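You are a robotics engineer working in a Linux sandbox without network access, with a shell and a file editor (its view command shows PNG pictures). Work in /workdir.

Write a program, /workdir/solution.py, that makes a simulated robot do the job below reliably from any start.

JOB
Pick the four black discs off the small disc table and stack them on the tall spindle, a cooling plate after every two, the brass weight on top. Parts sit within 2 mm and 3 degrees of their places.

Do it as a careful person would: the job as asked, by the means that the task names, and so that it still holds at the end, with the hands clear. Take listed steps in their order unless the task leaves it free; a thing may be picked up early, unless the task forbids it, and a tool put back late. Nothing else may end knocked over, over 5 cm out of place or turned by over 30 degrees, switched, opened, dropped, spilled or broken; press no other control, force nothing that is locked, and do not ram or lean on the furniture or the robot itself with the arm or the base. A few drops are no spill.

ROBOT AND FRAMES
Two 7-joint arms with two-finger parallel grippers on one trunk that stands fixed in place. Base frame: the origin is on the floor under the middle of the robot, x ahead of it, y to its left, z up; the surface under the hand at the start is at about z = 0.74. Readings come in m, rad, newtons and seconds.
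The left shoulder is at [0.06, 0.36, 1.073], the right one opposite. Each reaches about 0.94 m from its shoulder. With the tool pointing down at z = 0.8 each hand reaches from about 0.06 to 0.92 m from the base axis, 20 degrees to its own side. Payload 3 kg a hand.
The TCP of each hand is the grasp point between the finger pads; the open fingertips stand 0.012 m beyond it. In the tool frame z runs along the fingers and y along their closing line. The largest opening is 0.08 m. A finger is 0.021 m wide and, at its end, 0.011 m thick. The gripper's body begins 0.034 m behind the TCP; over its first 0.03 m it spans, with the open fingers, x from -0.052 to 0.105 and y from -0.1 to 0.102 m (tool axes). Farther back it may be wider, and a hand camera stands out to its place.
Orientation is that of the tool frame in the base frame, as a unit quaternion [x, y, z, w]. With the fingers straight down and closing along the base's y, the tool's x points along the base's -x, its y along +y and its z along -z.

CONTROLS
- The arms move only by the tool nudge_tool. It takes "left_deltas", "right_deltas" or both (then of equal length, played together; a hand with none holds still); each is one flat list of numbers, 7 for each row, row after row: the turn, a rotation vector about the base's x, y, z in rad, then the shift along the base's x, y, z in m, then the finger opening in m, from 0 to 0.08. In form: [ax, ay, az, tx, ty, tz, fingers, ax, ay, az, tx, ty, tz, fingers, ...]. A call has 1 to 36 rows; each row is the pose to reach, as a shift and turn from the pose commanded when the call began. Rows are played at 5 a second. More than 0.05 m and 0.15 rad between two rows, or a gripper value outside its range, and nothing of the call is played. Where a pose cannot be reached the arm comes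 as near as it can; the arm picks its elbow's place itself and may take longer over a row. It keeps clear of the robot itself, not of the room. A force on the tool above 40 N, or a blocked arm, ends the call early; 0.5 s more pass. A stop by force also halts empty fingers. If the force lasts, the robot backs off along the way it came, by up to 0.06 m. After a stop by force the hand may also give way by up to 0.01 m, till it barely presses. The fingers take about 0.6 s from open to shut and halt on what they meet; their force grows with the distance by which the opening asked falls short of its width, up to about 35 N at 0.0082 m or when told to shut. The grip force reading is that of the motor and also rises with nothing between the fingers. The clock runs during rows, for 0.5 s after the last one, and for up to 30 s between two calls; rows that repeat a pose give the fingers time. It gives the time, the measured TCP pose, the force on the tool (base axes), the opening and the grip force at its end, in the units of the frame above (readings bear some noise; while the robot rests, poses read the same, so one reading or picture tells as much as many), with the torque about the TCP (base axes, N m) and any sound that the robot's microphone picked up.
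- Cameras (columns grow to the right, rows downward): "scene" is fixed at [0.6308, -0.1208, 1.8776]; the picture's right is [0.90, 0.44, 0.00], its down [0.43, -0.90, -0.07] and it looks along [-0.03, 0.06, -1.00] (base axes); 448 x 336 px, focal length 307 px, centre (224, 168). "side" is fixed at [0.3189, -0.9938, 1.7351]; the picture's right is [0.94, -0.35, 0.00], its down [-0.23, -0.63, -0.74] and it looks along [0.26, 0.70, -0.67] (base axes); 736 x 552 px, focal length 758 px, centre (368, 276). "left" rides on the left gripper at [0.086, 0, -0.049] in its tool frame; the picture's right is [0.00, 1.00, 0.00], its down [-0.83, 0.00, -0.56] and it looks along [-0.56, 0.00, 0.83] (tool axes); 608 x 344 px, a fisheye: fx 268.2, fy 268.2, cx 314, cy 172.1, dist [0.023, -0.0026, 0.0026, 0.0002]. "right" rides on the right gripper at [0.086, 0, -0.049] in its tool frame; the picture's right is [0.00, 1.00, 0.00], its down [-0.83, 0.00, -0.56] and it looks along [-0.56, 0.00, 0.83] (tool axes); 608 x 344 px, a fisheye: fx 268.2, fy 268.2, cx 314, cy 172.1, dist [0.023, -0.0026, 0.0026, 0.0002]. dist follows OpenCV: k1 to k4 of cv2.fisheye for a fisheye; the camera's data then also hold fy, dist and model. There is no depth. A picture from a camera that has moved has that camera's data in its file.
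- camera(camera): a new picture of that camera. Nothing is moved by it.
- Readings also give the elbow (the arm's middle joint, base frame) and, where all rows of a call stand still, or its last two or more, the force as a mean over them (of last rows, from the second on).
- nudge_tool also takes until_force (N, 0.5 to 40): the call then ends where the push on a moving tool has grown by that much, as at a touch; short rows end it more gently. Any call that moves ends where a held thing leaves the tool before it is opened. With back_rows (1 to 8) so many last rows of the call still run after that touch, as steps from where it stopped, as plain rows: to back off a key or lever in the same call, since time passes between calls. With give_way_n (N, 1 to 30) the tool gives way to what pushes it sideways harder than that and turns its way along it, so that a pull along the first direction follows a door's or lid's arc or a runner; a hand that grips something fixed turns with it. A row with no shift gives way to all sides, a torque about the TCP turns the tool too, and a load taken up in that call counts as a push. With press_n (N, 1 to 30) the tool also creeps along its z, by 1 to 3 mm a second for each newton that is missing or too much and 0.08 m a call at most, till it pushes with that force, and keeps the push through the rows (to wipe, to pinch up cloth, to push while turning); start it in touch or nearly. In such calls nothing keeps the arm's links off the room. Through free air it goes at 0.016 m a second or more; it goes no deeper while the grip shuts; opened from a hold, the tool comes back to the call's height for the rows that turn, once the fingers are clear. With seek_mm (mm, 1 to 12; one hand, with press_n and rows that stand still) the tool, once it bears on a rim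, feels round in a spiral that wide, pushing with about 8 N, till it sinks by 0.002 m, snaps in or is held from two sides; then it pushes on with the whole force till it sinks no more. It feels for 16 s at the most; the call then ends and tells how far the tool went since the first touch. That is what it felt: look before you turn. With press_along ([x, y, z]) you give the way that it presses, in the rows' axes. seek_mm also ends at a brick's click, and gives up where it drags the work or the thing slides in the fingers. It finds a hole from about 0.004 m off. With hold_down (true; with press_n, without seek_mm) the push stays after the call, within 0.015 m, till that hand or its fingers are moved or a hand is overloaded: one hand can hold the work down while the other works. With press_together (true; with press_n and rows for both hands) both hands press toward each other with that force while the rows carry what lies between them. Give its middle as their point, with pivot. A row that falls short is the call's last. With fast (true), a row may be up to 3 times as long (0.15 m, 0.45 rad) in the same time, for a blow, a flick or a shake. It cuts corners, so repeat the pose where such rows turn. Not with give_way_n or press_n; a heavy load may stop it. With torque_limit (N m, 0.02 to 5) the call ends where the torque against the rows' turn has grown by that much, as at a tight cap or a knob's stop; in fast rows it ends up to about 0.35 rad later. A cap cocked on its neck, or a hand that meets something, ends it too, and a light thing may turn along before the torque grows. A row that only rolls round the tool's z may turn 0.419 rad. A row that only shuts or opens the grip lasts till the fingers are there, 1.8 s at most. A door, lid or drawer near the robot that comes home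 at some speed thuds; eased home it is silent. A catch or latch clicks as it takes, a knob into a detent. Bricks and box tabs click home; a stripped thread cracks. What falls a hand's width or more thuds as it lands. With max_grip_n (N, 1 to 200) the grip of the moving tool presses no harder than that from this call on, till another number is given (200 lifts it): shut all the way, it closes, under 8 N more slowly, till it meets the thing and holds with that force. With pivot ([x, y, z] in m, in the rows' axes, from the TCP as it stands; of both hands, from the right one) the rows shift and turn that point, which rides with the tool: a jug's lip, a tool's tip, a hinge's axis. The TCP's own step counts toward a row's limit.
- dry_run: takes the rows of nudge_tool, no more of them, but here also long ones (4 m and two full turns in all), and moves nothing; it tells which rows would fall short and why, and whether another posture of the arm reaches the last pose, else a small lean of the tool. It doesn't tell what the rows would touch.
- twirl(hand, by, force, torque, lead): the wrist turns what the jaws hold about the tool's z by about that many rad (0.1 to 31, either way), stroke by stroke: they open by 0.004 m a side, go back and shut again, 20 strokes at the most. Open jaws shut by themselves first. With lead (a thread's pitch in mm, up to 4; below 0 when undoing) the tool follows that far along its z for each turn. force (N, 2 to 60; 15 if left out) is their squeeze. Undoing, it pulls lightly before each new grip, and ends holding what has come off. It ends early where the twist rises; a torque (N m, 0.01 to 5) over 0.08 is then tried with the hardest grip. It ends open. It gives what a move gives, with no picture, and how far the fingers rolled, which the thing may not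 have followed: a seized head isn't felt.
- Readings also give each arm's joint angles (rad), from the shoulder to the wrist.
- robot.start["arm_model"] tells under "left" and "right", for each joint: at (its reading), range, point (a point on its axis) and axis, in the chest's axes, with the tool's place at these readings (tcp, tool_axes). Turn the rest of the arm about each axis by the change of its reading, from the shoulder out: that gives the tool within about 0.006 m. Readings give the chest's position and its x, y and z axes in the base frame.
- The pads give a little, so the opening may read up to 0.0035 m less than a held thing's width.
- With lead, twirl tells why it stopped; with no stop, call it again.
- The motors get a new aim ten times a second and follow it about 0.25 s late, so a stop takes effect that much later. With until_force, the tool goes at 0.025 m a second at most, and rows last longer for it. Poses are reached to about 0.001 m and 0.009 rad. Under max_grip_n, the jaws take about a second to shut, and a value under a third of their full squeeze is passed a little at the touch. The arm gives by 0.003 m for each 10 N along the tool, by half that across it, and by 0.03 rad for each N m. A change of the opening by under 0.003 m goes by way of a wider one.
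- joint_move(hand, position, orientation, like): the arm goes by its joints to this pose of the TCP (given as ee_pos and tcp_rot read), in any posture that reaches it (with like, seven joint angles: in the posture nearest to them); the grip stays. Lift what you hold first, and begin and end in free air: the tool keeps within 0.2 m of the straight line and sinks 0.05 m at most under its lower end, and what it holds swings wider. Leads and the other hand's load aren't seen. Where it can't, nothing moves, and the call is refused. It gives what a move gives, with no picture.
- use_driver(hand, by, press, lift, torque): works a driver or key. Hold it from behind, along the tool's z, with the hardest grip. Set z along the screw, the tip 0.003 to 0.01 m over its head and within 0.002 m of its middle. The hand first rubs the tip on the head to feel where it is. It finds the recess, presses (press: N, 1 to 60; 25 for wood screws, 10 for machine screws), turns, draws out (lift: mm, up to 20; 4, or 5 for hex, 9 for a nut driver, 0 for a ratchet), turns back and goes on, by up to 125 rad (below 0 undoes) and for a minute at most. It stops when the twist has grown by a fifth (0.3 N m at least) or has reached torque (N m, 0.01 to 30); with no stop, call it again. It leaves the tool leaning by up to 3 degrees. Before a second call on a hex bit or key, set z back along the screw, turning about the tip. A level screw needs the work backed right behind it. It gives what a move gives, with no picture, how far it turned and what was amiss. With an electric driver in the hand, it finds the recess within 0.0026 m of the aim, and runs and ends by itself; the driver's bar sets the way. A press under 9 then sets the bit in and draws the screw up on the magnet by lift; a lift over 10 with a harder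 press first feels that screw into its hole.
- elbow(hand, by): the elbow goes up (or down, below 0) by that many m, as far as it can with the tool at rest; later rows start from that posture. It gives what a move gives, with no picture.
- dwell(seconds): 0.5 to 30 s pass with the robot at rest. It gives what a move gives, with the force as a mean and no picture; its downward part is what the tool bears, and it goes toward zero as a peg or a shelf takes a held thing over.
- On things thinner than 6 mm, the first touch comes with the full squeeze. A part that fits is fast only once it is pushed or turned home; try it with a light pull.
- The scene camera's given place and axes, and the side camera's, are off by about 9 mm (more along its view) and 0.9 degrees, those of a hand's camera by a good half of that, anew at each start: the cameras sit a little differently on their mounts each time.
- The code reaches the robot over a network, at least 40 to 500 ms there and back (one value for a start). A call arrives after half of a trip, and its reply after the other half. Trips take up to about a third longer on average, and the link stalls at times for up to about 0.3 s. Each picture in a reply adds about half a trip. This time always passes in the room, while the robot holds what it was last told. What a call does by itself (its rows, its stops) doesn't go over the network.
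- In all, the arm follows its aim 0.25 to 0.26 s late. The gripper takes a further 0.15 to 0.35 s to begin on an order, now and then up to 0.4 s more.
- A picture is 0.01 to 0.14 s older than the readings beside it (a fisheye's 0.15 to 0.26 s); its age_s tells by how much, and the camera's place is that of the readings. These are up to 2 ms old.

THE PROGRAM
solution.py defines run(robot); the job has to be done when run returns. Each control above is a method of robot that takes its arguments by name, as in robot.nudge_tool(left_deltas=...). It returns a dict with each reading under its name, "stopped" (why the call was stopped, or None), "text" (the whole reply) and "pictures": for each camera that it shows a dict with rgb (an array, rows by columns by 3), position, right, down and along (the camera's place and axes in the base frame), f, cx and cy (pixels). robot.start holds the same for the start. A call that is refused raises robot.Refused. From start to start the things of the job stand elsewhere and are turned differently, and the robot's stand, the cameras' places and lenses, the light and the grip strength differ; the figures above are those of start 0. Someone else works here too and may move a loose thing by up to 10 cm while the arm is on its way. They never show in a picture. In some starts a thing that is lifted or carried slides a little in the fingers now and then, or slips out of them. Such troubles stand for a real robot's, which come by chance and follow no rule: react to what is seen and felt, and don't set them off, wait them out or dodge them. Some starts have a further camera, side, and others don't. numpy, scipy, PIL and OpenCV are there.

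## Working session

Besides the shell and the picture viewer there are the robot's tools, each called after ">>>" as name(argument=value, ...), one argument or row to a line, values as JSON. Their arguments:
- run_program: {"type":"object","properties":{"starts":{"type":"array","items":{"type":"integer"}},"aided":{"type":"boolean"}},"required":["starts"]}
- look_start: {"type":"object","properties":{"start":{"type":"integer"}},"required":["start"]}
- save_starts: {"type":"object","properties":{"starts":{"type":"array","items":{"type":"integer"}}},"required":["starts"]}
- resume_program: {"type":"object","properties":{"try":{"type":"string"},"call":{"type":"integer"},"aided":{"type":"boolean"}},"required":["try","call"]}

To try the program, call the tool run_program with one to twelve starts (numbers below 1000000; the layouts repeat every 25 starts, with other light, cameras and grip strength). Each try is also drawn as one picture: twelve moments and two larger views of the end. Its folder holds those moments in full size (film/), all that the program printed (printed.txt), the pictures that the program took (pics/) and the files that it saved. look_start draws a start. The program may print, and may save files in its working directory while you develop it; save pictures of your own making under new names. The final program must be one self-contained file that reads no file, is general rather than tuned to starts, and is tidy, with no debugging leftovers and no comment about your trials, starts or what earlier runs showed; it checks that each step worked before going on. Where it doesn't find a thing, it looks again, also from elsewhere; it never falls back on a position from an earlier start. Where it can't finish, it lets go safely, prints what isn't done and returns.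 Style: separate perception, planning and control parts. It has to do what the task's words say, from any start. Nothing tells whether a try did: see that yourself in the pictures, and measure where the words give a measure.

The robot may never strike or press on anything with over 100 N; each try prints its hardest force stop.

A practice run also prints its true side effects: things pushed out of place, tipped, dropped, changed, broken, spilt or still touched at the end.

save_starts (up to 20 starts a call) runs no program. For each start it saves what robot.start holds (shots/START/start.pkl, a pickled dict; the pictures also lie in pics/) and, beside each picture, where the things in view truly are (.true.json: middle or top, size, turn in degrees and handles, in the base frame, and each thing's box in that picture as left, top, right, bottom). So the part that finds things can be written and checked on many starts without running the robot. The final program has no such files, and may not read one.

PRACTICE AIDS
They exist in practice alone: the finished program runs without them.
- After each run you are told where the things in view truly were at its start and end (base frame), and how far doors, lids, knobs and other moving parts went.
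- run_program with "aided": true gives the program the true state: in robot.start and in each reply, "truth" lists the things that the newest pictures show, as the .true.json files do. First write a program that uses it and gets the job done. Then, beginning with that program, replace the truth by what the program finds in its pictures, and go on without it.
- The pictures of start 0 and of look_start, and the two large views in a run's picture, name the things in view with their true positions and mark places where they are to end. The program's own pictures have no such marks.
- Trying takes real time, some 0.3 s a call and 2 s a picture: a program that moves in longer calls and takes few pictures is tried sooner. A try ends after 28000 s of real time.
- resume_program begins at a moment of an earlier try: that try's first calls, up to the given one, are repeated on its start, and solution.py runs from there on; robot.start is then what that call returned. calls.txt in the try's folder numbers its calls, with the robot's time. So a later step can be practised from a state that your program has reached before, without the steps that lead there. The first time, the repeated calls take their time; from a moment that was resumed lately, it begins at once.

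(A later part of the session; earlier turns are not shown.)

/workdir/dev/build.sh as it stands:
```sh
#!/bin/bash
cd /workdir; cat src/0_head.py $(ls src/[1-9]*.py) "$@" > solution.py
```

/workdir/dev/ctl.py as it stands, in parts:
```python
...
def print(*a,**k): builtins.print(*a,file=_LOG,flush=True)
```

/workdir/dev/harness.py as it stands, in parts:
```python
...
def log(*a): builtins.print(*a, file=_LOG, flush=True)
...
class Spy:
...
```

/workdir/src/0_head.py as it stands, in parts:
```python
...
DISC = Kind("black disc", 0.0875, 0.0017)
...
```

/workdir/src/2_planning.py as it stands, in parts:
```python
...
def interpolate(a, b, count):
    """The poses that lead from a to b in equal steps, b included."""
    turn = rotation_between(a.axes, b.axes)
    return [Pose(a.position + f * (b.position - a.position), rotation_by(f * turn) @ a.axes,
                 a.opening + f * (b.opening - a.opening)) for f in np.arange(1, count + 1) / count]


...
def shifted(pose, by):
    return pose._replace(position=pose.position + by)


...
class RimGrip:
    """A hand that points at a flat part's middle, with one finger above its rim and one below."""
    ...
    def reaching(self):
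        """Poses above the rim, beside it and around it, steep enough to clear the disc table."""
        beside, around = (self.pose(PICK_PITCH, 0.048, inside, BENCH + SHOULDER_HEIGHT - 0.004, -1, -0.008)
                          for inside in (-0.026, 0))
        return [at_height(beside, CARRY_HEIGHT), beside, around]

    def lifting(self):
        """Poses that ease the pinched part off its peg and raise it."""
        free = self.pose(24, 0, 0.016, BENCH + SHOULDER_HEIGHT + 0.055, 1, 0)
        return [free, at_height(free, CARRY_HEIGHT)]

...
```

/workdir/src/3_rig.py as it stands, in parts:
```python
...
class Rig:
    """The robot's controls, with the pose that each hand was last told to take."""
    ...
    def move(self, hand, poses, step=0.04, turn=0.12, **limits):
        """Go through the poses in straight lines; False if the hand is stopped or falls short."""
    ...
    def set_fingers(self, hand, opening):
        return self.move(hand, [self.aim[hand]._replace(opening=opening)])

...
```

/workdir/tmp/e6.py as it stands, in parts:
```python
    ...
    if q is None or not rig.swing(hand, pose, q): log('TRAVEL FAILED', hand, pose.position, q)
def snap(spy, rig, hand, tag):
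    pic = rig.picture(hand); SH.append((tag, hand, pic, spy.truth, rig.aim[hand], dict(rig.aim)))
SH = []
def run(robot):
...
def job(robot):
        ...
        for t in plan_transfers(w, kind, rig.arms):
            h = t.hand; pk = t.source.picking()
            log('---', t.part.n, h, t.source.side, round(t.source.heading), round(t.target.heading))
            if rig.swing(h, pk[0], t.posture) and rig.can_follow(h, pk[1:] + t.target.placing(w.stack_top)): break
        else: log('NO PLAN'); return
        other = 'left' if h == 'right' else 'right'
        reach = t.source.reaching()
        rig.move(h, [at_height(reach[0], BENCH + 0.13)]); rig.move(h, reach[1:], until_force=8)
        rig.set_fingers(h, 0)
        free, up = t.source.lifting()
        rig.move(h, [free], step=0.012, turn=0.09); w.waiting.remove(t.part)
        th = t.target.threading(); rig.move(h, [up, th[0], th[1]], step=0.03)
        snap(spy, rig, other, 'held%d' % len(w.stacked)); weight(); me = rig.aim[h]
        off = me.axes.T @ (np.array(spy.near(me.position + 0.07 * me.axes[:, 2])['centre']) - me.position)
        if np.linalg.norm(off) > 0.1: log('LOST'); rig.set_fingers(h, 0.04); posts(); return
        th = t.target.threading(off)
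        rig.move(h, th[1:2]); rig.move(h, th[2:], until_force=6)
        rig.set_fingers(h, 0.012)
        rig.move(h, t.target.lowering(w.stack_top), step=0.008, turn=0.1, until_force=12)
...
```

```bash
cd /workdir && cat $(ls -d runs/*|tail -1)/log.txt | grep -v " cam " | cut -c1-170
```

```text
{'max_grip_n': 33}
1 ln t165 (0.732 0.038 0.827) p49 F(-4 -1 14) o20.2 g35 |black (0.789 0.079 0.816) t8 in(1 46 54)
2 ln t167 (0.732 0.038 0.831) p45 F(-1 -2 10) o15.7 g29 |black (0.790 0.080 0.817) t11 in(2 41 60)
3 ln t169 (0.731 0.039 0.838) p41 F(1 -0 6) o11.5 g29 |black (0.790 0.081 0.819) t14 in(1 32 67)
4 ln t170 (0.731 0.039 0.844) p37 F(1 0 3) o8.2 g18 |black (0.789 0.080 0.821) t18 in(1 24 71)
5 ln t170 (0.731 0.039 0.852) p33 F(1 0 1) o5.1 g8 |black (0.788 0.078 0.824) t21 in(-1 14 73)
6 ln t172 (0.729 0.037 0.862) p28 F(2 1 4) o1.1 g35 |black (0.785 0.077 0.828) t26 in(1 1 77)
7 ln t174 (0.733 0.037 0.826) p49 F(-4 -1 16) o16.1 g35 |black (0.797 0.083 0.821) t2 in(2 56 56)
8 ln t176 (0.734 0.037 0.826) p49 F(1 -0 -0) o47.8 g0 |black (0.798 0.083 0.818) t16 in(1 55 58)
{'max_grip_n': 100}
9 ln t178 (0.734 0.037 0.834) p48 F(-0 -1 11) o12.9 g35 |black (0.797 0.082 0.819) t9 in(1 47 63)
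10 ln t178 (0.734 0.037 0.832) p46 F(-1 -2 14) o12.9 g35 |black (0.797 0.082 0.820) t7 in(2 47 63)
11 ln t179 (0.732 0.038 0.835) p42 F(3 -2 10) o10.3 g35 |black (0.796 0.083 0.819) t10 in(1 40 69)
12 ln t180 (0.732 0.038 0.840) p38 F(-0 -1 9) o7.5 g35 |black (0.795 0.083 0.818) t14 in(1 31 74)
13 ln t181 (0.731 0.040 0.842) p34 F(2 -1 5) o5.4 g35 |black (0.794 0.084 0.819) t17 in(1 24 76)
14 ln t182 (0.730 0.037 0.861) p28 F(2 0 3) o1.0 g35 |black (0.788 0.080 0.826) t25 in(1 4 80)
15 ln t184 (0.731 0.035 0.821) p50 F(-5 -2 12) o13.8 g35 |black (0.797 0.083 0.825) t7 in(2 65 49)
16 ln t187 (0.731 0.034 0.829) p49 F(-0 0 0) o47.8 g0 |black (0.800 0.083 0.818) t16 in(1 57 64) >>left hand out of reach, approached as far as the arm can: row 1 (row 1:
{'max_grip_n': 200}
17 ln t188 (0.733 0.042 0.810) p51 F(-1 1 3) o5.9 g0 |black (0.803 0.085 0.837) t25 in(-5 81 31) STOP stopped in row 1 (left hand): the force on the tool passed its limit
18 ln t190 (0.733 0.041 0.825) p45 F(0 0 5) o6.2 g36 |black (0.807 0.089 0.825) t6 in(-3 63 62)
19 ln t191 (0.732 0.041 0.829) p42 F(1 1 0) o0.0 g27 |black (0.838 0.129 0.794) t36 in(11 65 126) STOP stopped in row 1 (left hand): the held thing left the tool; the com
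20 ln t192 (0.729 0.039 0.828) p42 F(0 0 -0) o0.0 g27 |black (0.838 0.129 0.794) t36 in(11 68 128)
21 ln t193 (0.729 0.039 0.828) p42 F(0 -1 -0) o0.0 g28 |black (0.838 0.129 0.794) t36 in(11 68 128)
22 ln t194 (0.730 0.039 0.838) p37 F(-1 1 -0) o0.0 g27 |black (0.838 0.129 0.794) t36 in(12 50 138)
23 ln t195 (0.730 0.039 0.838) p38 F(0 0 0) o0.0 g27 |black (0.838 0.129 0.794) t36 in(12 51 138)
24 ln t196 (0.730 0.039 0.838) p38 F(0 0 0) o0.0 g28 |black (0.838 0.129 0.794) t36 in(12 51 138)
25 ln t197 (0.730 0.038 0.848) p33 F(-0 1 -1) o0.0 g27
26 ln t198 (0.730 0.038 0.847) p33 F(-1 -1 -1) o0.0 g27
27 ln t199 (0.730 0.038 0.848) p33 F(-1 1 0) o0.0 g27
28 ln t200 (0.730 0.037 0.858) p29 F(1 0 -1) o0.0 g27
29 ln t201 (0.730 0.037 0.858) p29 F(-0 -0 0) o0.0 g27
30 ln t202 (0.730 0.037 0.858) p29 F(0 0 0) o0.0 g27
31 ln t204 (0.733 0.040 0.817) p51 F(-0 -0 0) o0.0 g27 |black (0.838 0.129 0.794) t36 in(12 92 104)
32 ln t205 (0.734 0.040 0.817) p51 F(-0 -1 0) o48.0 g0 |black (0.838 0.129 0.794) t36 in(12 91 104)
```

```bash
cd /workdir && grep -h "out of reach" runs/016_start0/log.txt | cut -c100-600; cat > tmp/e7.py <<'E'
def run(robot):
    spy = Spy(robot); rig = Rig(spy); h = 'left'
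    g = RimGrip(DISC, np.array([.786, .077]), 35, 1)
    around = g.reaching()[-1]; free, up = g.lifting(); rig.aim[h] = around
    rig.move(h, [around._replace(opening=0)])
    P = interpolate(rig.aim[h], free, 6)
    for p in P[:3]: rig.move(h, [p])
    log('same'); rig.move(h, [p])
    log('100'); rig.move(h, [p], max_grip_n=100)
    log('25'); rig.move(h, [p], max_grip_n=25)
    rig.move(h, [p])
    log('200'); rig.move(h, [p], max_grip_n=200)
    rig.move(h, [p])
    for p in P[3:]: rig.move(h, [p])
E
dev/build.sh dev/harness.py tmp/e7.py
```

```text
left hand out of reach, approached as far as the arm can: row 1 (row 1: the arm can't take that pose from this posture; short by 0.0 m and 0.052 rad)
```

>>> resume_program(
  try="013_start0",
  call=90,
  aided=true,
)

```text
start 0: the program ran to its end; ended at 179 s after 13 calls; force stops 0; side effects: single is still touched; picture: runs/017_start0/film.png
truly, at the start (base frame, m): black disc middle [0.579, 0.284, 0.813], turned -90.0 degrees; black disc middle [0.579, 0.077, 0.813], turned -90.0 degrees; small cooling plate middle [0.786, -0.13, 0.813], turned -90.0 degrees; black disc middle [0.786, 0.284, 0.813], turned -90.0 degrees; black disc middle [0.786, 0.077, 0.813], turned -90.0 degrees; small cooling plate middle [0.786, -0.34, 0.813], turned -90.0 degrees; brass ring weight middle [0.66, -0.035, 0.757], turned -172.0 degrees
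truly, at the end (base frame, m): black disc middle [0.578, -0.145, 0.775], turned -127.0 degrees; black disc middle [0.578, -0.145, 0.776], turned -109.0 degrees; small cooling plate middle [0.786, -0.13, 0.813], turned -90.0 degrees; black disc middle [0.578, -0.145, 0.781], turned -129.0 degrees; black disc middle [0.783, 0.076, 0.836], turned -88.0 degrees; small cooling plate middle [0.578, -0.145, 0.778], turned -64.0 degrees; brass ring weight middle [0.66, -0.035, 0.757], turned -172.0 degrees; leaflet middle [1.011, -0.04, 0.873], turned -87.0 degrees
```

```bash
cd /workdir && cat $(ls -d runs/*|tail -1)/log.txt | grep -v " cam " | cut -c1-170
```

```text
1 ln t165 (0.732 0.038 0.827) p49 F(-4 -1 14) o20.2 g35 |black (0.789 0.079 0.816) t8 in(1 46 54)
2 ln t167 (0.732 0.038 0.831) p45 F(-0 -2 9) o15.7 g30 |black (0.790 0.080 0.817) t10 in(2 41 60)
3 ln t169 (0.731 0.039 0.839) p40 F(1 -0 6) o11.4 g30 |black (0.790 0.081 0.819) t15 in(1 32 67)
4 ln t170 (0.730 0.039 0.843) p37 F(2 0 3) o8.3 g19 |black (0.789 0.081 0.821) t18 in(1 25 71)
same
5 ln t170 (0.730 0.039 0.844) p37 F(1 0 4) o7.9 g19 |black (0.789 0.081 0.821) t18 in(1 25 71)
100
6 ln t171 (0.730 0.039 0.844) p37 F(1 0 4) o7.9 g19 |black (0.789 0.081 0.821) t18 in(1 25 71)
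25
7 ln t173 (0.732 0.039 0.844) p37 F(1 1 5) o7.4 g26 |black (0.789 0.081 0.821) t19 in(2 24 70)
8 ln t174 (0.732 0.039 0.844) p37 F(1 2 5) o7.3 g26 |black (0.789 0.081 0.821) t19 in(2 23 70)
200
9 ln t175 (0.732 0.039 0.844) p37 F(2 1 4) o7.3 g26 |black (0.790 0.081 0.821) t19 in(1 24 71)
10 ln t176 (0.732 0.039 0.844) p37 F(2 0 5) o7.3 g26 |black (0.790 0.081 0.821) t19 in(1 24 71)
11 ln t177 (0.730 0.038 0.852) p32 F(1 1 3) o4.5 g16 |black (0.787 0.078 0.824) t22 in(0 13 74)
12 ln t178 (0.730 0.037 0.861) p27 F(3 2 3) o0.8 g35 |black (0.786 0.077 0.828) t26 in(1 3 76)
13 ln t178 (0.727 0.037 0.867) p24 F(0 1 -0) o3.3 g0 |black (0.782 0.075 0.832) t28 in(-0 -5 75)
```

```bash
cd /workdir && cat > tmp/e7.py <<'E'
def run(robot):
    spy = Spy(robot); rig = Rig(spy); h = 'left'
    g = RimGrip(DISC, np.array([.786, .077]), 35, 1)
    around = g.reaching()[-1]; free, up = g.lifting(); rig.aim[h] = around
    rig.move(h, [around._replace(opening=0)])
    P = interpolate(rig.aim[h], free, 6)
    for p in P[:3]: rig.move(h, [p])
    log('same'); rig.move(h, [p])
    log('100'); rig.move(h, [p], max_grip_n=100)
    log('25'); rig.move(h, [p], max_grip_n=25)
    rig.move(h, [p])
    log('200'); rig.move(h, [p], max_grip_n=200)
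    rig.move(h, [p])
    for p in P[3:]: rig.move(h, [p])
    for k in range(4): rig.move(h, [p]); log(spy.last['text'][-300:] if k == 0 else '')
    for p in interpolate(free, up, 4): rig.move(h, [p])
    for p in interpolate(up, shifted(up, (-0.2, 0, 0)), 8): rig.move(h, [p])
E
dev/build.sh dev/harness.py tmp/e7.py
```

```text
(no output)
```

>>> resume_program(
  try="013_start0",
  call=90,
  aided=true,
)

```text
start 0: the program ran to its end; ended at 194 s after 29 calls; force stops 0; side effects: single is still touched; picture: runs/018_start0/film.png
truly, at the start (base frame, m): black disc middle [0.579, 0.284, 0.813], turned -90.0 degrees; black disc middle [0.579, 0.077, 0.813], turned -90.0 degrees; small cooling plate middle [0.786, -0.13, 0.813], turned -90.0 degrees; black disc middle [0.786, 0.284, 0.813], turned -90.0 degrees; black disc middle [0.786, 0.077, 0.813], turned -90.0 degrees; small cooling plate middle [0.786, -0.34, 0.813], turned -90.0 degrees; brass ring weight middle [0.66, -0.035, 0.757], turned -172.0 degrees
truly, at the end (base frame, m): black disc middle [0.578, -0.145, 0.775], turned -127.0 degrees; black disc middle [0.578, -0.145, 0.776], turned -109.0 degrees; small cooling plate middle [0.786, -0.13, 0.813], turned -90.0 degrees; black disc middle [0.578, -0.145, 0.781], turned -129.0 degrees; black disc middle [0.585, 0.076, 0.92], turned -88.0 degrees; small cooling plate middle [0.578, -0.145, 0.778], turned -64.0 degrees; brass ring weight middle [0.66, -0.035, 0.757], turned -172.0 degrees
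```

```bash
cd /workdir && cat $(ls -d runs/*|tail -1)/log.txt | grep -v " cam " | cut -c1-170 | tail -n +13
```

```text
9 ln t175 (0.732 0.039 0.844) p37 F(2 1 4) o7.3 g26 |black (0.790 0.081 0.821) t19 in(1 24 71)
10 ln t176 (0.732 0.039 0.844) p37 F(2 0 5) o7.3 g26 |black (0.790 0.081 0.821) t19 in(1 24 71)
11 ln t177 (0.730 0.038 0.852) p32 F(1 1 3) o4.5 g16 |black (0.787 0.078 0.824) t22 in(0 13 74)
12 ln t178 (0.730 0.037 0.861) p27 F(3 2 3) o0.8 g35 |black (0.786 0.077 0.828) t26 in(1 3 76)
13 ln t178 (0.727 0.037 0.867) p24 F(-0 1 -0) o0.9 g35 |black (0.783 0.077 0.836) t24 in(1 -1 75)
14 ln t179 (0.727 0.036 0.868) p24 F(0 -1 -0) o0.9 g35 |black (0.783 0.076 0.836) t24 in(1 -1 75)
_finger_force: 0.1
right_joint angles: [-0.223, -0.265, -0.009, 2.169, 0.199, 1.255, -1.691]
right_elbow: [0.0571, -0.3595, 1.402]
left joints allow a turn about the tool's z of: [4.363, -1.396]
chest position: [0.0004, -0.0008, 1.0726]
chest axes: [[1.0, 0.0, 0.0], [0.0, 1.0, 0.0], [0.0, 0.0, 1.0]]
15 ln t180 (0.727 0.036 0.868) p24 F(-0 0 -1) o0.9 g35 |black (0.783 0.076 0.836) t24 in(1 -1 75)

16 ln t181 (0.727 0.036 0.868) p24 F(0 0 0) o0.9 g36 |black (0.783 0.076 0.836) t24 in(1 -1 75)

17 ln t182 (0.727 0.037 0.868) p24 F(0 0 0) o0.9 g35 |black (0.783 0.076 0.836) t24 in(0 -1 75)

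18 ln t183 (0.728 0.036 0.887) p24 F(1 1 -2) o0.9 g35 |black (0.784 0.076 0.856) t24 in(1 0 75)
19 ln t184 (0.727 0.036 0.908) p24 F(-0 -0 -1) o0.9 g35 |black (0.784 0.076 0.878) t24 in(0 1 75)
20 ln t185 (0.728 0.035 0.929) p24 F(1 0 -1) o0.9 g35 |black (0.784 0.075 0.898) t24 in(0 -0 76)
21 ln t186 (0.728 0.037 0.950) p24 F(-0 0 -1) o0.9 g35 |black (0.784 0.076 0.919) t24 in(0 -0 75)
22 ln t187 (0.703 0.037 0.949) p24 F(0 -0 -2) o0.9 g35 |black (0.760 0.076 0.919) t24 in(-0 1 76)
23 ln t188 (0.678 0.037 0.951) p24 F(0 1 0) o0.9 g35 |black (0.735 0.077 0.920) t24 in(0 -0 76)
24 ln t189 (0.653 0.036 0.949) p24 F(2 -0 -1) o0.9 g35 |black (0.710 0.075 0.920) t24 in(-0 2 75)
25 ln t190 (0.630 0.036 0.952) p24 F(1 0 -0) o0.9 g35 |black (0.685 0.076 0.921) t24 in(1 0 75)
26 ln t191 (0.602 0.037 0.951) p24 F(-0 -0 -0) o0.9 g34 |black (0.659 0.077 0.920) t24 in(1 0 76)
27 ln t192 (0.580 0.035 0.952) p24 F(0 -1 -2) o0.9 g35 |black (0.634 0.076 0.920) t24 in(3 -1 75)
28 ln t192 (0.555 0.037 0.952) p24 F(0 0 -0) o0.9 g35 |black (0.611 0.076 0.921) t24 in(0 -0 75)
29 ln t193 (0.528 0.035 0.951) p24 F(-0 0 -1) o0.9 g35 |black (0.585 0.076 0.920) t24 in(1 0 76)
```

```bash
cd /workdir && dev/build.sh dev/harness.py tmp/e6.py && cat > dev/sum.py <<'E'
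import sys,re,glob
for d in sys.argv[1:]:
    print('==',d)
    try: L=open(d+'/log.txt').read().split('\n')
    except Exception as e: print(e); continue
    cur=''
    for l in L:
        m=re.search(r' o([\d.]+) g(\d+) \|(\w+).* in\((\S+) (\S+) (\S+)\)',l)
        if l.startswith('---'): print(cur); cur=l[4:]+': '
        elif m and float(m[1])<6: cur+=' [o%s g%s %s,%s,%s]'%(m[1],m[2],m[4],m[5],m[6]) if int(m[2])<30 or abs(int(m[4]))>4 else ' %s'%m[6]
        if re.search('WEIGHT|FAIL|LOST|NO PLAN|REFUSED|Error|>>|short|passed its|left the tool|blocked',l): cur+='\n      '+l[:260]+'\n'
    print(cur)
E
```

```text
(no output)
```

>>> run_program(
  starts=[1,2,3,4,7,8],
  aided=true,
)

```text
start 1: the program ran to its end; ended at 244 s after 152 calls; force stops 0; side effects: none; picture: runs/019_start1/film.png
truly, at the start (base frame, m): black disc middle [0.629, 0.383, 0.813], turned -90.0 degrees; black disc middle [0.629, 0.176, 0.813], turned -90.0 degrees; small cooling plate middle [0.836, -0.03, 0.813], turned -90.0 degrees; black disc middle [0.836, 0.383, 0.813], turned -90.0 degrees; black disc middle [0.836, 0.176, 0.813], turned -90.0 degrees; small cooling plate middle [0.836, -0.24, 0.813], turned -90.0 degrees; brass ring weight middle [0.745, -0.178, 0.757], turned 58.0 degrees
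truly, at the end (base frame, m): black disc middle [0.628, -0.045, 0.776], turned -127.0 degrees; black disc middle [0.628, -0.045, 0.775], turned -105.0 degrees; small cooling plate middle [0.628, -0.045, 0.784], turned -79.0 degrees; black disc middle [0.628, -0.045, 0.782], turned -99.0 degrees; black disc middle [0.628, -0.045, 0.781], turned -113.0 degrees; small cooling plate middle [0.628, -0.045, 0.778], turned -67.0 degrees; brass ring weight middle [0.63, -0.045, 0.835], turned 57.0 degrees

start 2: the program ran to its end; ended at 296 s after 152 calls; force stops 0; side effects: none; picture: runs/019_start2/film.png
truly, at the start (base frame, m): black disc middle [0.529, 0.284, 0.813], turned -90.0 degrees; black disc middle [0.529, 0.077, 0.813], turned -90.0 degrees; small cooling plate middle [0.736, -0.13, 0.813], turned -90.0 degrees; black disc middle [0.736, 0.284, 0.813], turned -90.0 degrees; black disc middle [0.736, 0.077, 0.813], turned -90.0 degrees; small cooling plate middle [0.736, -0.34, 0.813], turned -90.0 degrees; brass ring weight middle [0.462, -0.277, 0.757], turned 68.0 degrees
truly, at the end (base frame, m): black disc middle [0.528, -0.145, 0.776], turned -135.0 degrees; black disc middle [0.528, -0.144, 0.775], turned -108.0 degrees; small cooling plate middle [0.528, -0.145, 0.778], turned -85.0 degrees; black disc middle [0.528, -0.145, 0.782], turned -131.0 degrees; black disc middle [0.528, -0.145, 0.781], turned -115.0 degrees; small cooling plate middle [0.528, -0.145, 0.784], turned -55.0 degrees; brass ring weight middle [0.528, -0.145, 0.803], turned 64.0 degrees

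start 3: the program ran to its end; ended at 226 s after 137 calls; force stops 0; side effects: none; picture: runs/019_start3/film.png
truly, at the start (base frame, m): black disc middle [0.629, 0.234, 0.813], turned -90.0 degrees; black disc middle [0.629, 0.027, 0.813], turned -90.0 degrees; small cooling plate middle [0.836, -0.18, 0.813], turned -90.0 degrees; black disc middle [0.836, 0.234, 0.813], turned -90.0 degrees; black disc middle [0.836, 0.027, 0.813], turned -90.0 degrees; small cooling plate middle [0.836, -0.39, 0.813], turned -90.0 degrees; brass ring weight middle [0.628, -0.374, 0.757], turned 96.0 degrees
truly, at the end (base frame, m): black disc middle [0.628, -0.195, 0.775], turned -118.0 degrees; black disc middle [0.628, -0.195, 0.776], turned -106.0 degrees; small cooling plate middle [0.628, -0.195, 0.778], turned -87.0 degrees; black disc middle [0.628, -0.195, 0.782], turned -128.0 degrees; black disc middle [0.628, -0.195, 0.781], turned -112.0 degrees; small cooling plate middle [0.628, -0.195, 0.784], turned -89.0 degrees; brass ring weight middle [0.68, -0.387, 0.757], turned 92.0 degrees

start 4: the program ran to its end; ended at 295 s after 147 calls; force stops 0; side effects: none; picture: runs/019_start4/film.png
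truly, at the start (base frame, m): black disc middle [0.529, 0.383, 0.813], turned -90.0 degrees; black disc middle [0.529, 0.176, 0.813], turned -90.0 degrees; small cooling plate middle [0.736, -0.03, 0.813], turned -90.0 degrees; black disc middle [0.736, 0.383, 0.813], turned -90.0 degrees; black disc middle [0.736, 0.176, 0.813], turned -90.0 degrees; small cooling plate middle [0.736, -0.24, 0.813], turned -90.0 degrees; brass ring weight middle [0.44, -0.196, 0.757], turned 176.0 degrees
truly, at the end (base frame, m): black disc middle [0.528, -0.045, 0.781], turned -136.0 degrees; black disc middle [0.528, -0.045, 0.775], turned -115.0 degrees; small cooling plate middle [0.528, -0.045, 0.784], turned -69.0 degrees; black disc middle [0.528, -0.045, 0.782], turned -131.0 degrees; black disc middle [0.528, -0.045, 0.776], turned -116.0 degrees; small cooling plate middle [0.528, -0.045, 0.778], turned -60.0 degrees; brass ring weight middle [0.529, -0.045, 0.803], turned 174.0 degrees

start 7: the program ran to its end; ended at 261 s after 147 calls; force stops 1, the hardest at 40 N; side effects: none; picture: runs/019_start7/film.png
truly, at the start (base frame, m): black disc middle [0.529, 0.384, 0.813], turned -90.0 degrees; black disc middle [0.529, 0.177, 0.813], turned -90.0 degrees; small cooling plate middle [0.736, -0.03, 0.813], turned -90.0 degrees; black disc middle [0.736, 0.384, 0.813], turned -90.0 degrees; black disc middle [0.736, 0.177, 0.813], turned -90.0 degrees; small cooling plate middle [0.736, -0.24, 0.813], turned -90.0 degrees; brass ring weight middle [0.603, 0.047, 0.757], turned 31.0 degrees
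truly, at the end (base frame, m): black disc middle [0.528, -0.045, 0.776], turned -139.0 degrees; black disc middle [0.528, -0.045, 0.775], turned -115.0 degrees; small cooling plate middle [0.528, -0.045, 0.784], turned -62.0 degrees; black disc middle [0.528, -0.045, 0.781], turned -119.0 degrees; black disc middle [0.528, -0.045, 0.782], turned -86.0 degrees; small cooling plate middle [0.528, -0.045, 0.778], turned -65.0 degrees; brass ring weight middle [0.528, -0.044, 0.803], turned 31.0 degrees

start 8: the program ran to its end; ended at 238 s after 147 calls; force stops 0; side effects: none; picture: runs/019_start8/film.png
truly, at the start (base frame, m): black disc middle [0.529, 0.283, 0.813], turned -90.0 degrees; black disc middle [0.529, 0.076, 0.813], turned -90.0 degrees; small cooling plate middle [0.736, -0.13, 0.813], turned -90.0 degrees; black disc middle [0.736, 0.283, 0.813], turned -90.0 degrees; black disc middle [0.736, 0.076, 0.813], turned -90.0 degrees; small cooling plate middle [0.736, -0.34, 0.813], turned -90.0 degrees; brass ring weight middle [0.609, -0.05, 0.757], turned 150.0 degrees
truly, at the end (base frame, m): black disc middle [0.528, -0.145, 0.776], turned -135.0 degrees; black disc middle [0.528, -0.145, 0.775], turned -109.0 degrees; small cooling plate middle [0.528, -0.145, 0.784], turned -74.0 degrees; black disc middle [0.528, -0.145, 0.781], turned -132.0 degrees; black disc middle [0.528, -0.145, 0.782], turned -115.0 degrees; small cooling plate middle [0.528, -0.145, 0.778], turned -64.0 degrees; brass ring weight middle [0.529, -0.145, 0.803], turned 151.0 degrees
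```

```bash
cd /workdir && python3 dev/sum.py $(ls -d runs/*|tail -6)
```

```text
== runs/019_start1

B left 1 38 20:  74 74 75 76
A left 1 58 20:  73 73 74 71
F right 1 65 85:  77 76 77 76
D left 1 43 20:  74 75 76 75
C left -1 -54 -62:  74 73 74 73
E right 1 -39 -27:  78 78 77 78
== runs/019_start2

B left 1 25 9:  [o1.5 g5 -1,-0,75] [o1.5 g6 1,-0,74] [o1.5 g6 0,-1,75] [o1.5 g6 0,-1,75]
A left -1 53 9:  72 75 74 75
E right 1 -37 -31:  90 90 91 90
D left 1 33 9:  73 74 72 73
C left 1 49 9:  74 77 77 77
F right -1 -66 -31:  [o3.0 g12 1,1,77] [o3.0 g11 1,-1,77] [o3.0 g12 2,-1,76] [o3.0 g12 3,0,77]
== runs/019_start3

A left 1 44 12:  [o1.5 g29 1,1,72] [o1.1 g29 -0,-1,72] [o1.1 g29 1,1,73] [o1.1 g29 1,0,72]
B left 1 26 12:  [o1.3 g29 -2,0,75] [o1.3 g29 -1,-1,74] [o1.3 g29 -0,-0,74] [o1.3 g29 -2,-0,73]
E right 1 -43 -40:  [o3.0 g8 -1,1,77] [o3.0 g8 -2,-0,77] [o3.0 g8 0,0,76] [o3.0 g7 -2,-1,76]
D left 1 33 12:  [o1.0 g28 1,-0,72] [o1.0 g29 -0,-1,73] [o1.0 g29 1,-0,73] [o1.0 g29 1,0,73]
C left 1 47 12:  [o1.3 g29 1,-0,71] [o1.3 g29 1,1,72] [o1.3 g29 1,0,72] [o1.3 g29 -0,-1,71]
F right 1 54 54:  [o2.7 g29 -1,-0,77] [o2.7 g29 -1,0,76] [o2.7 g29 -1,-0,77] [o2.7 g29 -1,0,76]
         WEIGHT MOVED [ 0.628 -0.374  0.757] [ 0.68  -0.387  0.757]
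 [o0.0 g20 -52,-15,15] [o0.0 g21 -51,-15,20] [o0.0 g20 -0,0,110]
      135 joint_move REFUSED it found no way there; nothing moved

      TRAVEL FAILED right [ 0.5772 -0.4857  1.1472] [-0.2983 -0.0794 -0.0035  1.9648  0.1983  1.2862 -1.7562]

== runs/019_start4

B left 1 40 15:  75 75 74 73
D left 1 41 15:  76 76 76 76
F right 1 66 96:  [o3.1 g8 1,-1,76] [o3.1 g8 1,0,77] [o3.1 g8 1,1,77] [o4.0 g12 -0,5,77]
A left -1 65 15:  [o1.5 g9 1,-1,76] [o1.5 g9 1,1,80] [o1.5 g9 1,1,80] [o1.5 g9 -3,-0,82]
C left 1 58 15:  74 75 74 75
E right 1 -42 -22:  78 78 76 77
== runs/019_start7

B left 1 41 15:  74 74 74 75
A left -1 65 15:  72 70 72 72
F right 1 66 90: 
      59 rn t100 (0.714 -0.305 0.825) p48 F(-1 -0 14) o24.2 g37 |small (0.738 -0.238 0.817) t7 in(5 48 53) STOP stopped in row 1 (right hand): the force on the tool passed its limit at 40 N (the readings are from after the
 77 77 77 76
C left 1 46 15:  74 76 75 74
D left -1 -65 -61:  73 73 74 74
E right 1 64 90:  [o3.1 g5 2,-1,77] [o3.0 g6 3,-1,76] [o3.0 g6 3,-1,77] [o3.4 g6 4,-2,76]
== runs/019_start8

B left 1 25 9:  [o1.2 g26 0,0,74] [o1.2 g26 1,-0,73] [o1.2 g26 1,1,73] [o1.2 g26 1,0,73]
A left -1 53 9:  [o0.9 g27 -2,1,73] [o0.9 g26 -1,1,72] [o0.9 g26 0,0,73] [o0.9 g26 -1,1,74]
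F right 1 58 81:  [o2.8 g26 -0,0,74] [o2.8 g26 -1,-0,74] [o2.8 g26 -1,-1,76] [o2.8 g26 -1,-0,76]
C left 1 50 9:  [o1.5 g26 1,-0,74] [o1.5 g26 1,-1,74] [o1.5 g26 1,1,74] [o1.5 g26 0,0,74]
D left 1 33 9:  [o0.9 g26 1,0,72] [o0.9 g26 2,-1,74] [o0.9 g26 1,-0,74] [o0.9 g26 -0,0,73]
E right 1 63 81:  [o3.0 g25 1,-1,77] [o3.0 g26 -1,-1,77] [o3.0 g26 1,-0,76] [o3.0 g26 1,1,76]
```

```bash
cd /workdir && python3 - <<'E'
s=open('tmp/e6.py').read()
s=s.replace("""        rig.set_fingers(h, 0)
        free, up = t.source.lifting()
""","""        rig.set_fingers(h, 0.004)
        free, up = t.source.lifting()
        mid = interpolate(rig.aim[h], free, 20)[11]._replace(opening=0.004)
        rig.move(h, [mid], step=0.012, turn=0.09); rig.set_fingers(h, 0)
""")
s=s.replace("def snap(spy, rig, hand, tag):\n","def snap(spy, rig, hand, tag):\n    if tag[:4] == 'post' and tag != 'post0': return\n")
open('tmp/e8.py','w').write(s)
s=open('dev/sum.py').read()
s=s.replace("float(m[1])<6: cur+=' [o%s g%s %s,%s,%s]'%(m[1],m[2],m[4],m[5],m[6]) if int(m[2])<30 or abs(int(m[4]))>4 else ' %s'%m[6]","int(m[2])>2 or m and float(m[1])<11: cur+=' %s/%s/%s'%(m[1],m[2],m[6])+('(x%s)'%m[4] if abs(int(m[4]))>4 else '')")
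open('dev/sum.py','w').write(s)
E
dev/build.sh dev/harness.py tmp/e8.py; sed -n '/^--- F/,/^--- C/p' runs/019_start7/log.txt | head -8 | cut -c1-200;  tail -32 runs/019_start1/log.txt | cut -c1-120 | grep -v cam | tail -22
```

```text
--- F right 1 66 90
55 rj t93 (0.699 -0.324 1.030) p51 F(0 0 0) o80.0 g0
56 dry right {}
57 rn t95 (0.702 -0.323 0.867) p51 F(-1 0 -0) o47.9 g0 |small (0.736 -0.240 0.813) t0 in(2 35 98)
58 rn t98 (0.711 -0.301 0.817) p51 F(-0 0 0) o47.9 g0 |small (0.736 -0.240 0.813) t0 in(1 49 45)
59 rn t100 (0.714 -0.305 0.825) p48 F(-1 -0 14) o24.2 g37 |small (0.738 -0.238 0.817) t7 in(5 48 53) STOP stopped in row 1 (right hand): the force on the tool passed its limit at 40 N (the readings ar
60 rn t101 (0.703 -0.303 0.861) p26 F(5 4 -0) o2.7 g38 |small (0.732 -0.240 0.829) t25 in(-1 1 77)
61 rn t105 (0.522 -0.119 0.869) p13 F(-1 -0 -2) o2.7 g37 |small (0.523 -0.044 0.852) t13 in(-0 0 77)
127 rn t218 (0.745 -0.178 0.950) p90 F(0 -1 -5) o53.1 g32 |brass (0.744 -0.178 0.934) t0 in(1 0 16)
128 rn t220 (0.629 -0.046 0.895) p90 F(-0 -1 -4) o53.1 g32 |brass (0.628 -0.047 0.880) t0 in(1 -1 15)
131 rn t221 (0.632 -0.045 0.894) p90 F(0 -1 -4) o53.1 g32 |brass (0.631 -0.046 0.878) t0 in(1 -1 16)
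132 rn t224 (0.632 -0.045 0.858) p90 F(0 0 -5) o52.9 g32 |small (0.628 -0.045 0.784) t0 in(4 -0 74) STOP stopped in row 
133 rn t224 (0.632 -0.045 0.857) p90 F(-3 -1 -4) o52.9 g32 |small (0.628 -0.045 0.784) t0 in(4 -0 73)
134 rn t225 (0.633 -0.045 0.856) p90 F(0 0 -5) o52.9 g32 |small (0.628 -0.045 0.784) t0 in(5 0 72) STOP stopped in row 1
135 rn t226 (0.633 -0.044 0.856) p90 F(-2 -3 -4) o52.9 g32 |small (0.628 -0.045 0.784) t0 in(4 -1 72)
136 rn t227 (0.633 -0.044 0.856) p89 F(-1 -2 -3) o52.9 g32 |small (0.628 -0.045 0.784) t0 in(5 -0 72) STOP stopped in ro
137 rn t228 (0.633 -0.044 0.856) p89 F(-4 -4 -1) o52.9 g31 |small (0.628 -0.045 0.784) t0 in(5 -0 72)
138 rn t229 (0.634 -0.044 0.850) p90 F(-3 -3 -7) o53.1 g32 |small (0.628 -0.045 0.784) t0 in(6 -1 66) STOP stopped in ro
139 rn t230 (0.634 -0.044 0.850) p90 F(-4 -6 -3) o52.9 g32 |small (0.628 -0.045 0.784) t0 in(6 -0 66)
140 rn t231 (0.634 -0.044 0.850) p89 F(-6 -6 -3) o52.9 g32 |small (0.628 -0.045 0.784) t0 in(6 -0 66) STOP stopped in ro
141 rn t232 (0.634 -0.044 0.850) p89 F(-4 -10 -2) o52.9 g31 |small (0.628 -0.045 0.784) t0 in(6 -1 66)
142 rn t233 (0.634 -0.044 0.850) p89 F(-4 -7 -3) o52.9 g32 |small (0.628 -0.045 0.784) t0 in(6 -0 66) STOP stopped in ro
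143 rn t234 (0.634 -0.044 0.850) p89 F(-6 -11 -2) o52.9 g32 |small (0.628 -0.045 0.784) t0 in(6 -0 66)
144 rn t235 (0.634 -0.044 0.850) p89 F(-0 -2 -4) o52.9 g32 |small (0.628 -0.045 0.784) t0 in(6 -0 66) STOP stopped in ro
145 rn t236 (0.634 -0.044 0.850) p89 F(-2 -4 -2) o52.9 g32 |small (0.628 -0.045 0.784) t0 in(6 -0 66)
146 rn t236 (0.634 -0.044 0.850) p89 F(-3 -3 -2) o52.9 g32 |small (0.628 -0.045 0.784) t0 in(6 -0 66) STOP stopped in ro
147 rn t237 (0.634 -0.044 0.850) p89 F(-0 -4 -2) o52.9 g32 |small (0.628 -0.045 0.784) t0 in(6 -0 66)
148 rn t239 (0.634 -0.044 0.850) p89 F(0 0 0) o75.1 g0 |small (0.628 -0.045 0.784) t0 in(6 -0 66)
149 rn t241 (0.633 -0.045 1.030) p89 F(-0 -0 -0) o75.1 g0
150 rj t244 (0.577 -0.337 1.148) p79 F(-0 -1 2) o75.1 g0
```

>>> run_program(
  starts=[5,6,9,10],
  aided=true,
)

```text
start 5: the program ran to its end; ended at 317 s after 150 calls; force stops 0; side effects: none; picture: runs/020_start5/film.png
truly, at the start (base frame, m): black disc middle [0.629, 0.384, 0.813], turned -90.0 degrees; black disc middle [0.629, 0.177, 0.813], turned -90.0 degrees; small cooling plate middle [0.836, -0.03, 0.813], turned -90.0 degrees; black disc middle [0.836, 0.384, 0.813], turned -90.0 degrees; black disc middle [0.836, 0.177, 0.813], turned -90.0 degrees; small cooling plate middle [0.836, -0.24, 0.813], turned -90.0 degrees; brass ring weight middle [0.736, -0.356, 0.757], turned -134.0 degrees
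truly, at the end (base frame, m): black disc middle [0.628, -0.045, 0.776], turned -127.0 degrees; black disc middle [0.628, -0.045, 0.775], turned -105.0 degrees; small cooling plate middle [0.628, -0.045, 0.778], turned -80.0 degrees; black disc middle [0.628, -0.045, 0.782], turned -98.0 degrees; black disc middle [0.628, -0.045, 0.781], turned -112.0 degrees; small cooling plate middle [0.628, -0.045, 0.784], turned -84.0 degrees; brass ring weight middle [0.737, -0.352, 0.757], turned -134.0 degrees

start 6: the program ran to its end; ended at 261 s after 150 calls; force stops 0; side effects: none; picture: runs/020_start6/film.png
truly, at the start (base frame, m): black disc middle [0.629, 0.384, 0.813], turned -90.0 degrees; black disc middle [0.629, 0.177, 0.813], turned -90.0 degrees; small cooling plate middle [0.836, -0.03, 0.813], turned -90.0 degrees; black disc middle [0.836, 0.384, 0.813], turned -90.0 degrees; black disc middle [0.836, 0.177, 0.813], turned -90.0 degrees; small cooling plate middle [0.836, -0.24, 0.813], turned -90.0 degrees; brass ring weight middle [0.616, -0.219, 0.757], turned -127.0 degrees
truly, at the end (base frame, m): black disc middle [0.628, -0.045, 0.776], turned -126.0 degrees; black disc middle [0.628, -0.045, 0.775], turned -105.0 degrees; small cooling plate middle [0.628, -0.044, 0.778], turned -77.0 degrees; black disc middle [0.628, -0.045, 0.782], turned -100.0 degrees; black disc middle [0.628, -0.045, 0.781], turned -111.0 degrees; small cooling plate middle [0.628, -0.045, 0.784], turned -98.0 degrees; brass ring weight middle [0.628, -0.045, 0.803], turned -126.0 degrees

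start 9: the program ran to its end; ended at 257 s after 150 calls; force stops 0; side effects: none; picture: runs/020_start9/film.png
truly, at the start (base frame, m): black disc middle [0.529, 0.334, 0.813], turned -90.0 degrees; black disc middle [0.529, 0.127, 0.813], turned -90.0 degrees; small cooling plate middle [0.736, -0.08, 0.813], turned -90.0 degrees; black disc middle [0.736, 0.334, 0.813], turned -90.0 degrees; black disc middle [0.736, 0.127, 0.813], turned -90.0 degrees; small cooling plate middle [0.736, -0.29, 0.813], turned -90.0 degrees; brass ring weight middle [0.599, -0.335, 0.757], turned 172.0 degrees
truly, at the end (base frame, m): black disc middle [0.528, -0.095, 0.781], turned -136.0 degrees; black disc middle [0.528, -0.095, 0.775], turned -109.0 degrees; small cooling plate middle [0.528, -0.095, 0.784], turned -78.0 degrees; black disc middle [0.528, -0.095, 0.782], turned -139.0 degrees; black disc middle [0.528, -0.095, 0.776], turned -113.0 degrees; small cooling plate middle [0.528, -0.095, 0.778], turned -64.0 degrees; brass ring weight middle [0.528, -0.095, 0.803], turned 170.0 degrees

start 10: the program ran to its end; ended at 248 s after 135 calls; force stops 0; side effects: none; picture: runs/020_start10/film.png
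truly, at the start (base frame, m): black disc middle [0.529, 0.233, 0.813], turned -90.0 degrees; black disc middle [0.529, 0.026, 0.813], turned -90.0 degrees; small cooling plate middle [0.736, -0.18, 0.813], turned -90.0 degrees; black disc middle [0.736, 0.233, 0.813], turned -90.0 degrees; black disc middle [0.736, 0.026, 0.813], turned -90.0 degrees; small cooling plate middle [0.736, -0.39, 0.813], turned -90.0 degrees; brass ring weight middle [0.568, -0.465, 0.757], turned -60.0 degrees
truly, at the end (base frame, m): black disc middle [0.528, -0.195, 0.776], turned -130.0 degrees; black disc middle [0.528, -0.195, 0.775], turned -106.0 degrees; small cooling plate middle [0.528, -0.195, 0.778], turned -90.0 degrees; black disc middle [0.528, -0.195, 0.782], turned -131.0 degrees; black disc middle [0.528, -0.195, 0.781], turned -116.0 degrees; small cooling plate middle [0.528, -0.195, 0.784], turned -63.0 degrees; brass ring weight middle [0.529, -0.195, 0.803], turned -56.0 degrees
```

```bash
cd /workdir && python3 dev/sum.py $(ls -dt runs/*|head -4) | cut -c1-260
```

```text
== runs/020_start5

B left 1 38 21:  21.7/34/52 6.5/13/72 5.7/34/73 0.8/34/75 0.8/34/74 0.8/34/75 0.8/34/74
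A left 1 58 21:  23.0/34/52 6.4/17/69 6.8/17/70 0.8/34/73 0.8/34/75 0.8/34/74 0.8/34/74
E right 1 -39 -27:  22.9/34/55 8.2/23/73 8.2/23/73 3.2/6/76 3.4/6/76 3.4/6/75 3.3/6/76
D left 1 43 21:  21.9/34/52 7.0/16/72 5.5/34/71 0.9/34/73 0.9/34/74 0.9/34/72 0.9/34/74
C left -1 -54 -61:  21.6/34/52 6.6/18/70 6.5/18/70 0.7/35/73 0.7/34/73 0.7/34/73 0.7/34/74
F right 1 77 85:  20.5/34/56 7.3/26/78 7.3/25/77 2.7/34/80 2.7/34/82 2.7/34/81 2.7/34/86 53.7/35/18 53.7/34/18
      127 rn t288 (0.735 -0.357 0.911) p90 F(-1 0 0) o0.0 g24 STOP stopped in row 9 (right hand): the held thing left the tool; the commanded pose is now the measured one
 0.0/23/111
      131 rn t296 (0.560 0.154 0.973) p90 F(-1 -0 -0) o0.0 g23 >>right hand out of reach, approached as far as the arm can: row 6 (row 6: the arm would meet the other arm; short by 0.007 m and 0.0 rad)

      132 rn t297 (0.561 0.154 0.973) p90 F(-0 1 1) o0.0 g23 >>right hand out of reach, approached as far as the arm can: row 1 (row 1: the arm would meet the other arm; short by 0.039 m and 0.0 rad)

      134 rn t299 (0.562 0.154 0.973) p90 F(-1 -0 1) o0.0 g23 >>right hand out of reach, approached as far as the arm can: row 1 (row 1: the arm would meet the other arm; short by 0.039 m and 0.0 rad)

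      136 rn t301 (0.560 0.154 0.972) p90 F(0 0 -0) o0.0 g24 >>right hand out of reach, approached as far as the arm can: row 1 (row 1: the arm would meet the other arm; short by 0.03 m and 0.0 rad)

      138 rn t304 (0.559 0.154 0.973) p90 F(0 -1 0) o0.0 g23 >>right hand out of reach, approached as far as the arm can: row 1 (row 1: the arm would meet the other arm; short by 0.04 m and 0.0 rad)

      140 rn t306 (0.560 0.154 0.972) p90 F(0 -0 -0) o0.0 g23 >>right hand out of reach, approached as far as the arm can: row 1 (row 1: the arm would meet the other arm; short by 0.038 m and 0.0 rad)

      142 rn t308 (0.561 0.153 0.972) p90 F(-1 0 -1) o0.0 g24 >>right hand out of reach, approached as far as the arm can: row 1 (row 1: the arm would meet the other arm; short by 0.037 m and 0.0 rad)

      144 rn t310 (0.559 0.155 0.971) p90 F(-0 -0 -1) o0.0 g23 >>right hand out of reach, approached as far as the arm can: row 1 (row 1: the arm would meet the other arm; short by 0.04 m and 0.0 rad)

      146 rn t313 (0.559 0.155 0.971) p90 F(0 0 -0) o0.0 g23 >>right hand out of reach, approached as far as the arm can: row 1 (row 1: the arm would meet the other arm; short by 0.039 m and 0.0 rad)

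      150 joint_move REFUSED it found no way there; nothing moved

      TRAVEL FAILED right [ 0.5772 -0.3357  1.1472] [-0.0164 -0.1541 -0.0007  2.0612  0.2027  1.2108 -1.4823]

== runs/020_start9

B left 1 30 12:  24.2/30/50 7.4/12/69 6.4/24/70 0.9/30/87 0.9/30/87 0.9/30/88 0.9/30/87
D left 1 37 12:  22.4/30/50 6.3/23/72 6.3/22/72 1.3/9/73 1.3/9/74 1.3/9/73 1.3/9/73
F right 1 62 85:  25.5/30/53 9.3/16/74 8.3/25/75 2.9/9/77 2.9/8/76 2.9/8/77 2.9/8/76
A left -1 59 12:  24.3/30/48 7.7/12/69 6.6/30/70 1.2/30/72 1.2/30/77 1.2/30/76 1.2/30/77
C left 1 66 12:  23.6/30/51 7.4/12/72 6.1/30/72 1.1/30/73 1.0/30/81 1.0/30/79 1.0/30/80
E right 1 -40 -27:  22.6/30/55 8.2/20/76 8.2/21/76 2.7/30/79 2.7/30/79 2.7/30/79 2.7/30/80 53.4/30/16 53.4/30/15 53.4/30/16 53.4/30/17 53.4/30/16 53.0/29/62 53.0/29/62 52.9/28/60 52.9/29/60 52.9/28/61 52.9/29/61 52.9/29/61 52.9/29/61 52.9/29/60 52.9/29/60 52.9
== runs/020_start10

B left 1 21 6:  26.1/27/48 8.0/11/68 6.5/27/70 1.6/27/73 1.6/26/73 1.6/27/73 1.6/27/73
A left -1 47 6:  23.8/27/50 7.2/8/73 6.8/21/72 1.5/6/74 1.5/6/75 1.5/6/75 1.5/6/74
E right 1 -41 -43:  25.2/27/52(x-5) 8.8/13/72 8.5/26/75 2.9/27/77 2.9/27/76 2.9/27/77 2.9/27/78
D left 1 30 6:  22.7/27/51 6.8/9/73 6.2/21/74 1.2/9/75 1.2/9/75 1.2/9/76 1.2/9/75
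C left 1 45 6:  23.0/27/52(x5) 6.5/19/73 6.5/19/73 1.4/5/75 1.4/6/75 1.4/5/75 1.4/5/75
F right 1 53 75:  25.6/27/51 9.0/12/72 8.1/27/72 2.8/13/76 2.8/13/76 2.8/13/74 2.8/13/75 53.3/27/18 53.3/27/17 53.3/27/17 53.3/27/18 53.3/27/18 52.7/26/46
== runs/020_start6

B left 1 38 21:  23.1/44/50 6.6/16/68 5.1/44/70 0.8/44/73 0.8/44/71 0.8/44/71 0.8/44/71
A left 1 58 21:  23.1/44/51 6.7/16/70 5.2/44/70 0.5/44/73 0.5/44/71 0.5/44/71 0.5/44/71
E right 1 -39 -27:  21.8/44/56 9.8/28/73 9.8/28/73 3.1/44/77 2.9/44/77 2.9/44/77 2.9/44/77
D left 1 43 21:  21.4/44/52 6.0/27/71 6.0/26/71 1.2/44/75 0.9/44/79 0.9/44/81 0.9/44/78
C left -1 -54 -61:  20.3/44/54 6.2/13/71 5.0/36/73 0.9/19/74 0.9/19/75 0.9/19/75 0.9/19/75
F right 1 65 55:  21.7/44/56 7.8/29/75 7.8/30/75 3.2/8/80 3.2/8/78 3.2/8/78 3.2/8/79 53.0/44/17 53.0/44/19 53.0/44/17 53.0/44/18 53.0/44/18 53.0/43/64 52.7/43/64 52.7/43/64 52.7/44/64 52.7/43/63 52.7/44/63 52.7/43/63 52.7/43/63 52.7/43/63 52.7/44/63 52.7/44/63
```

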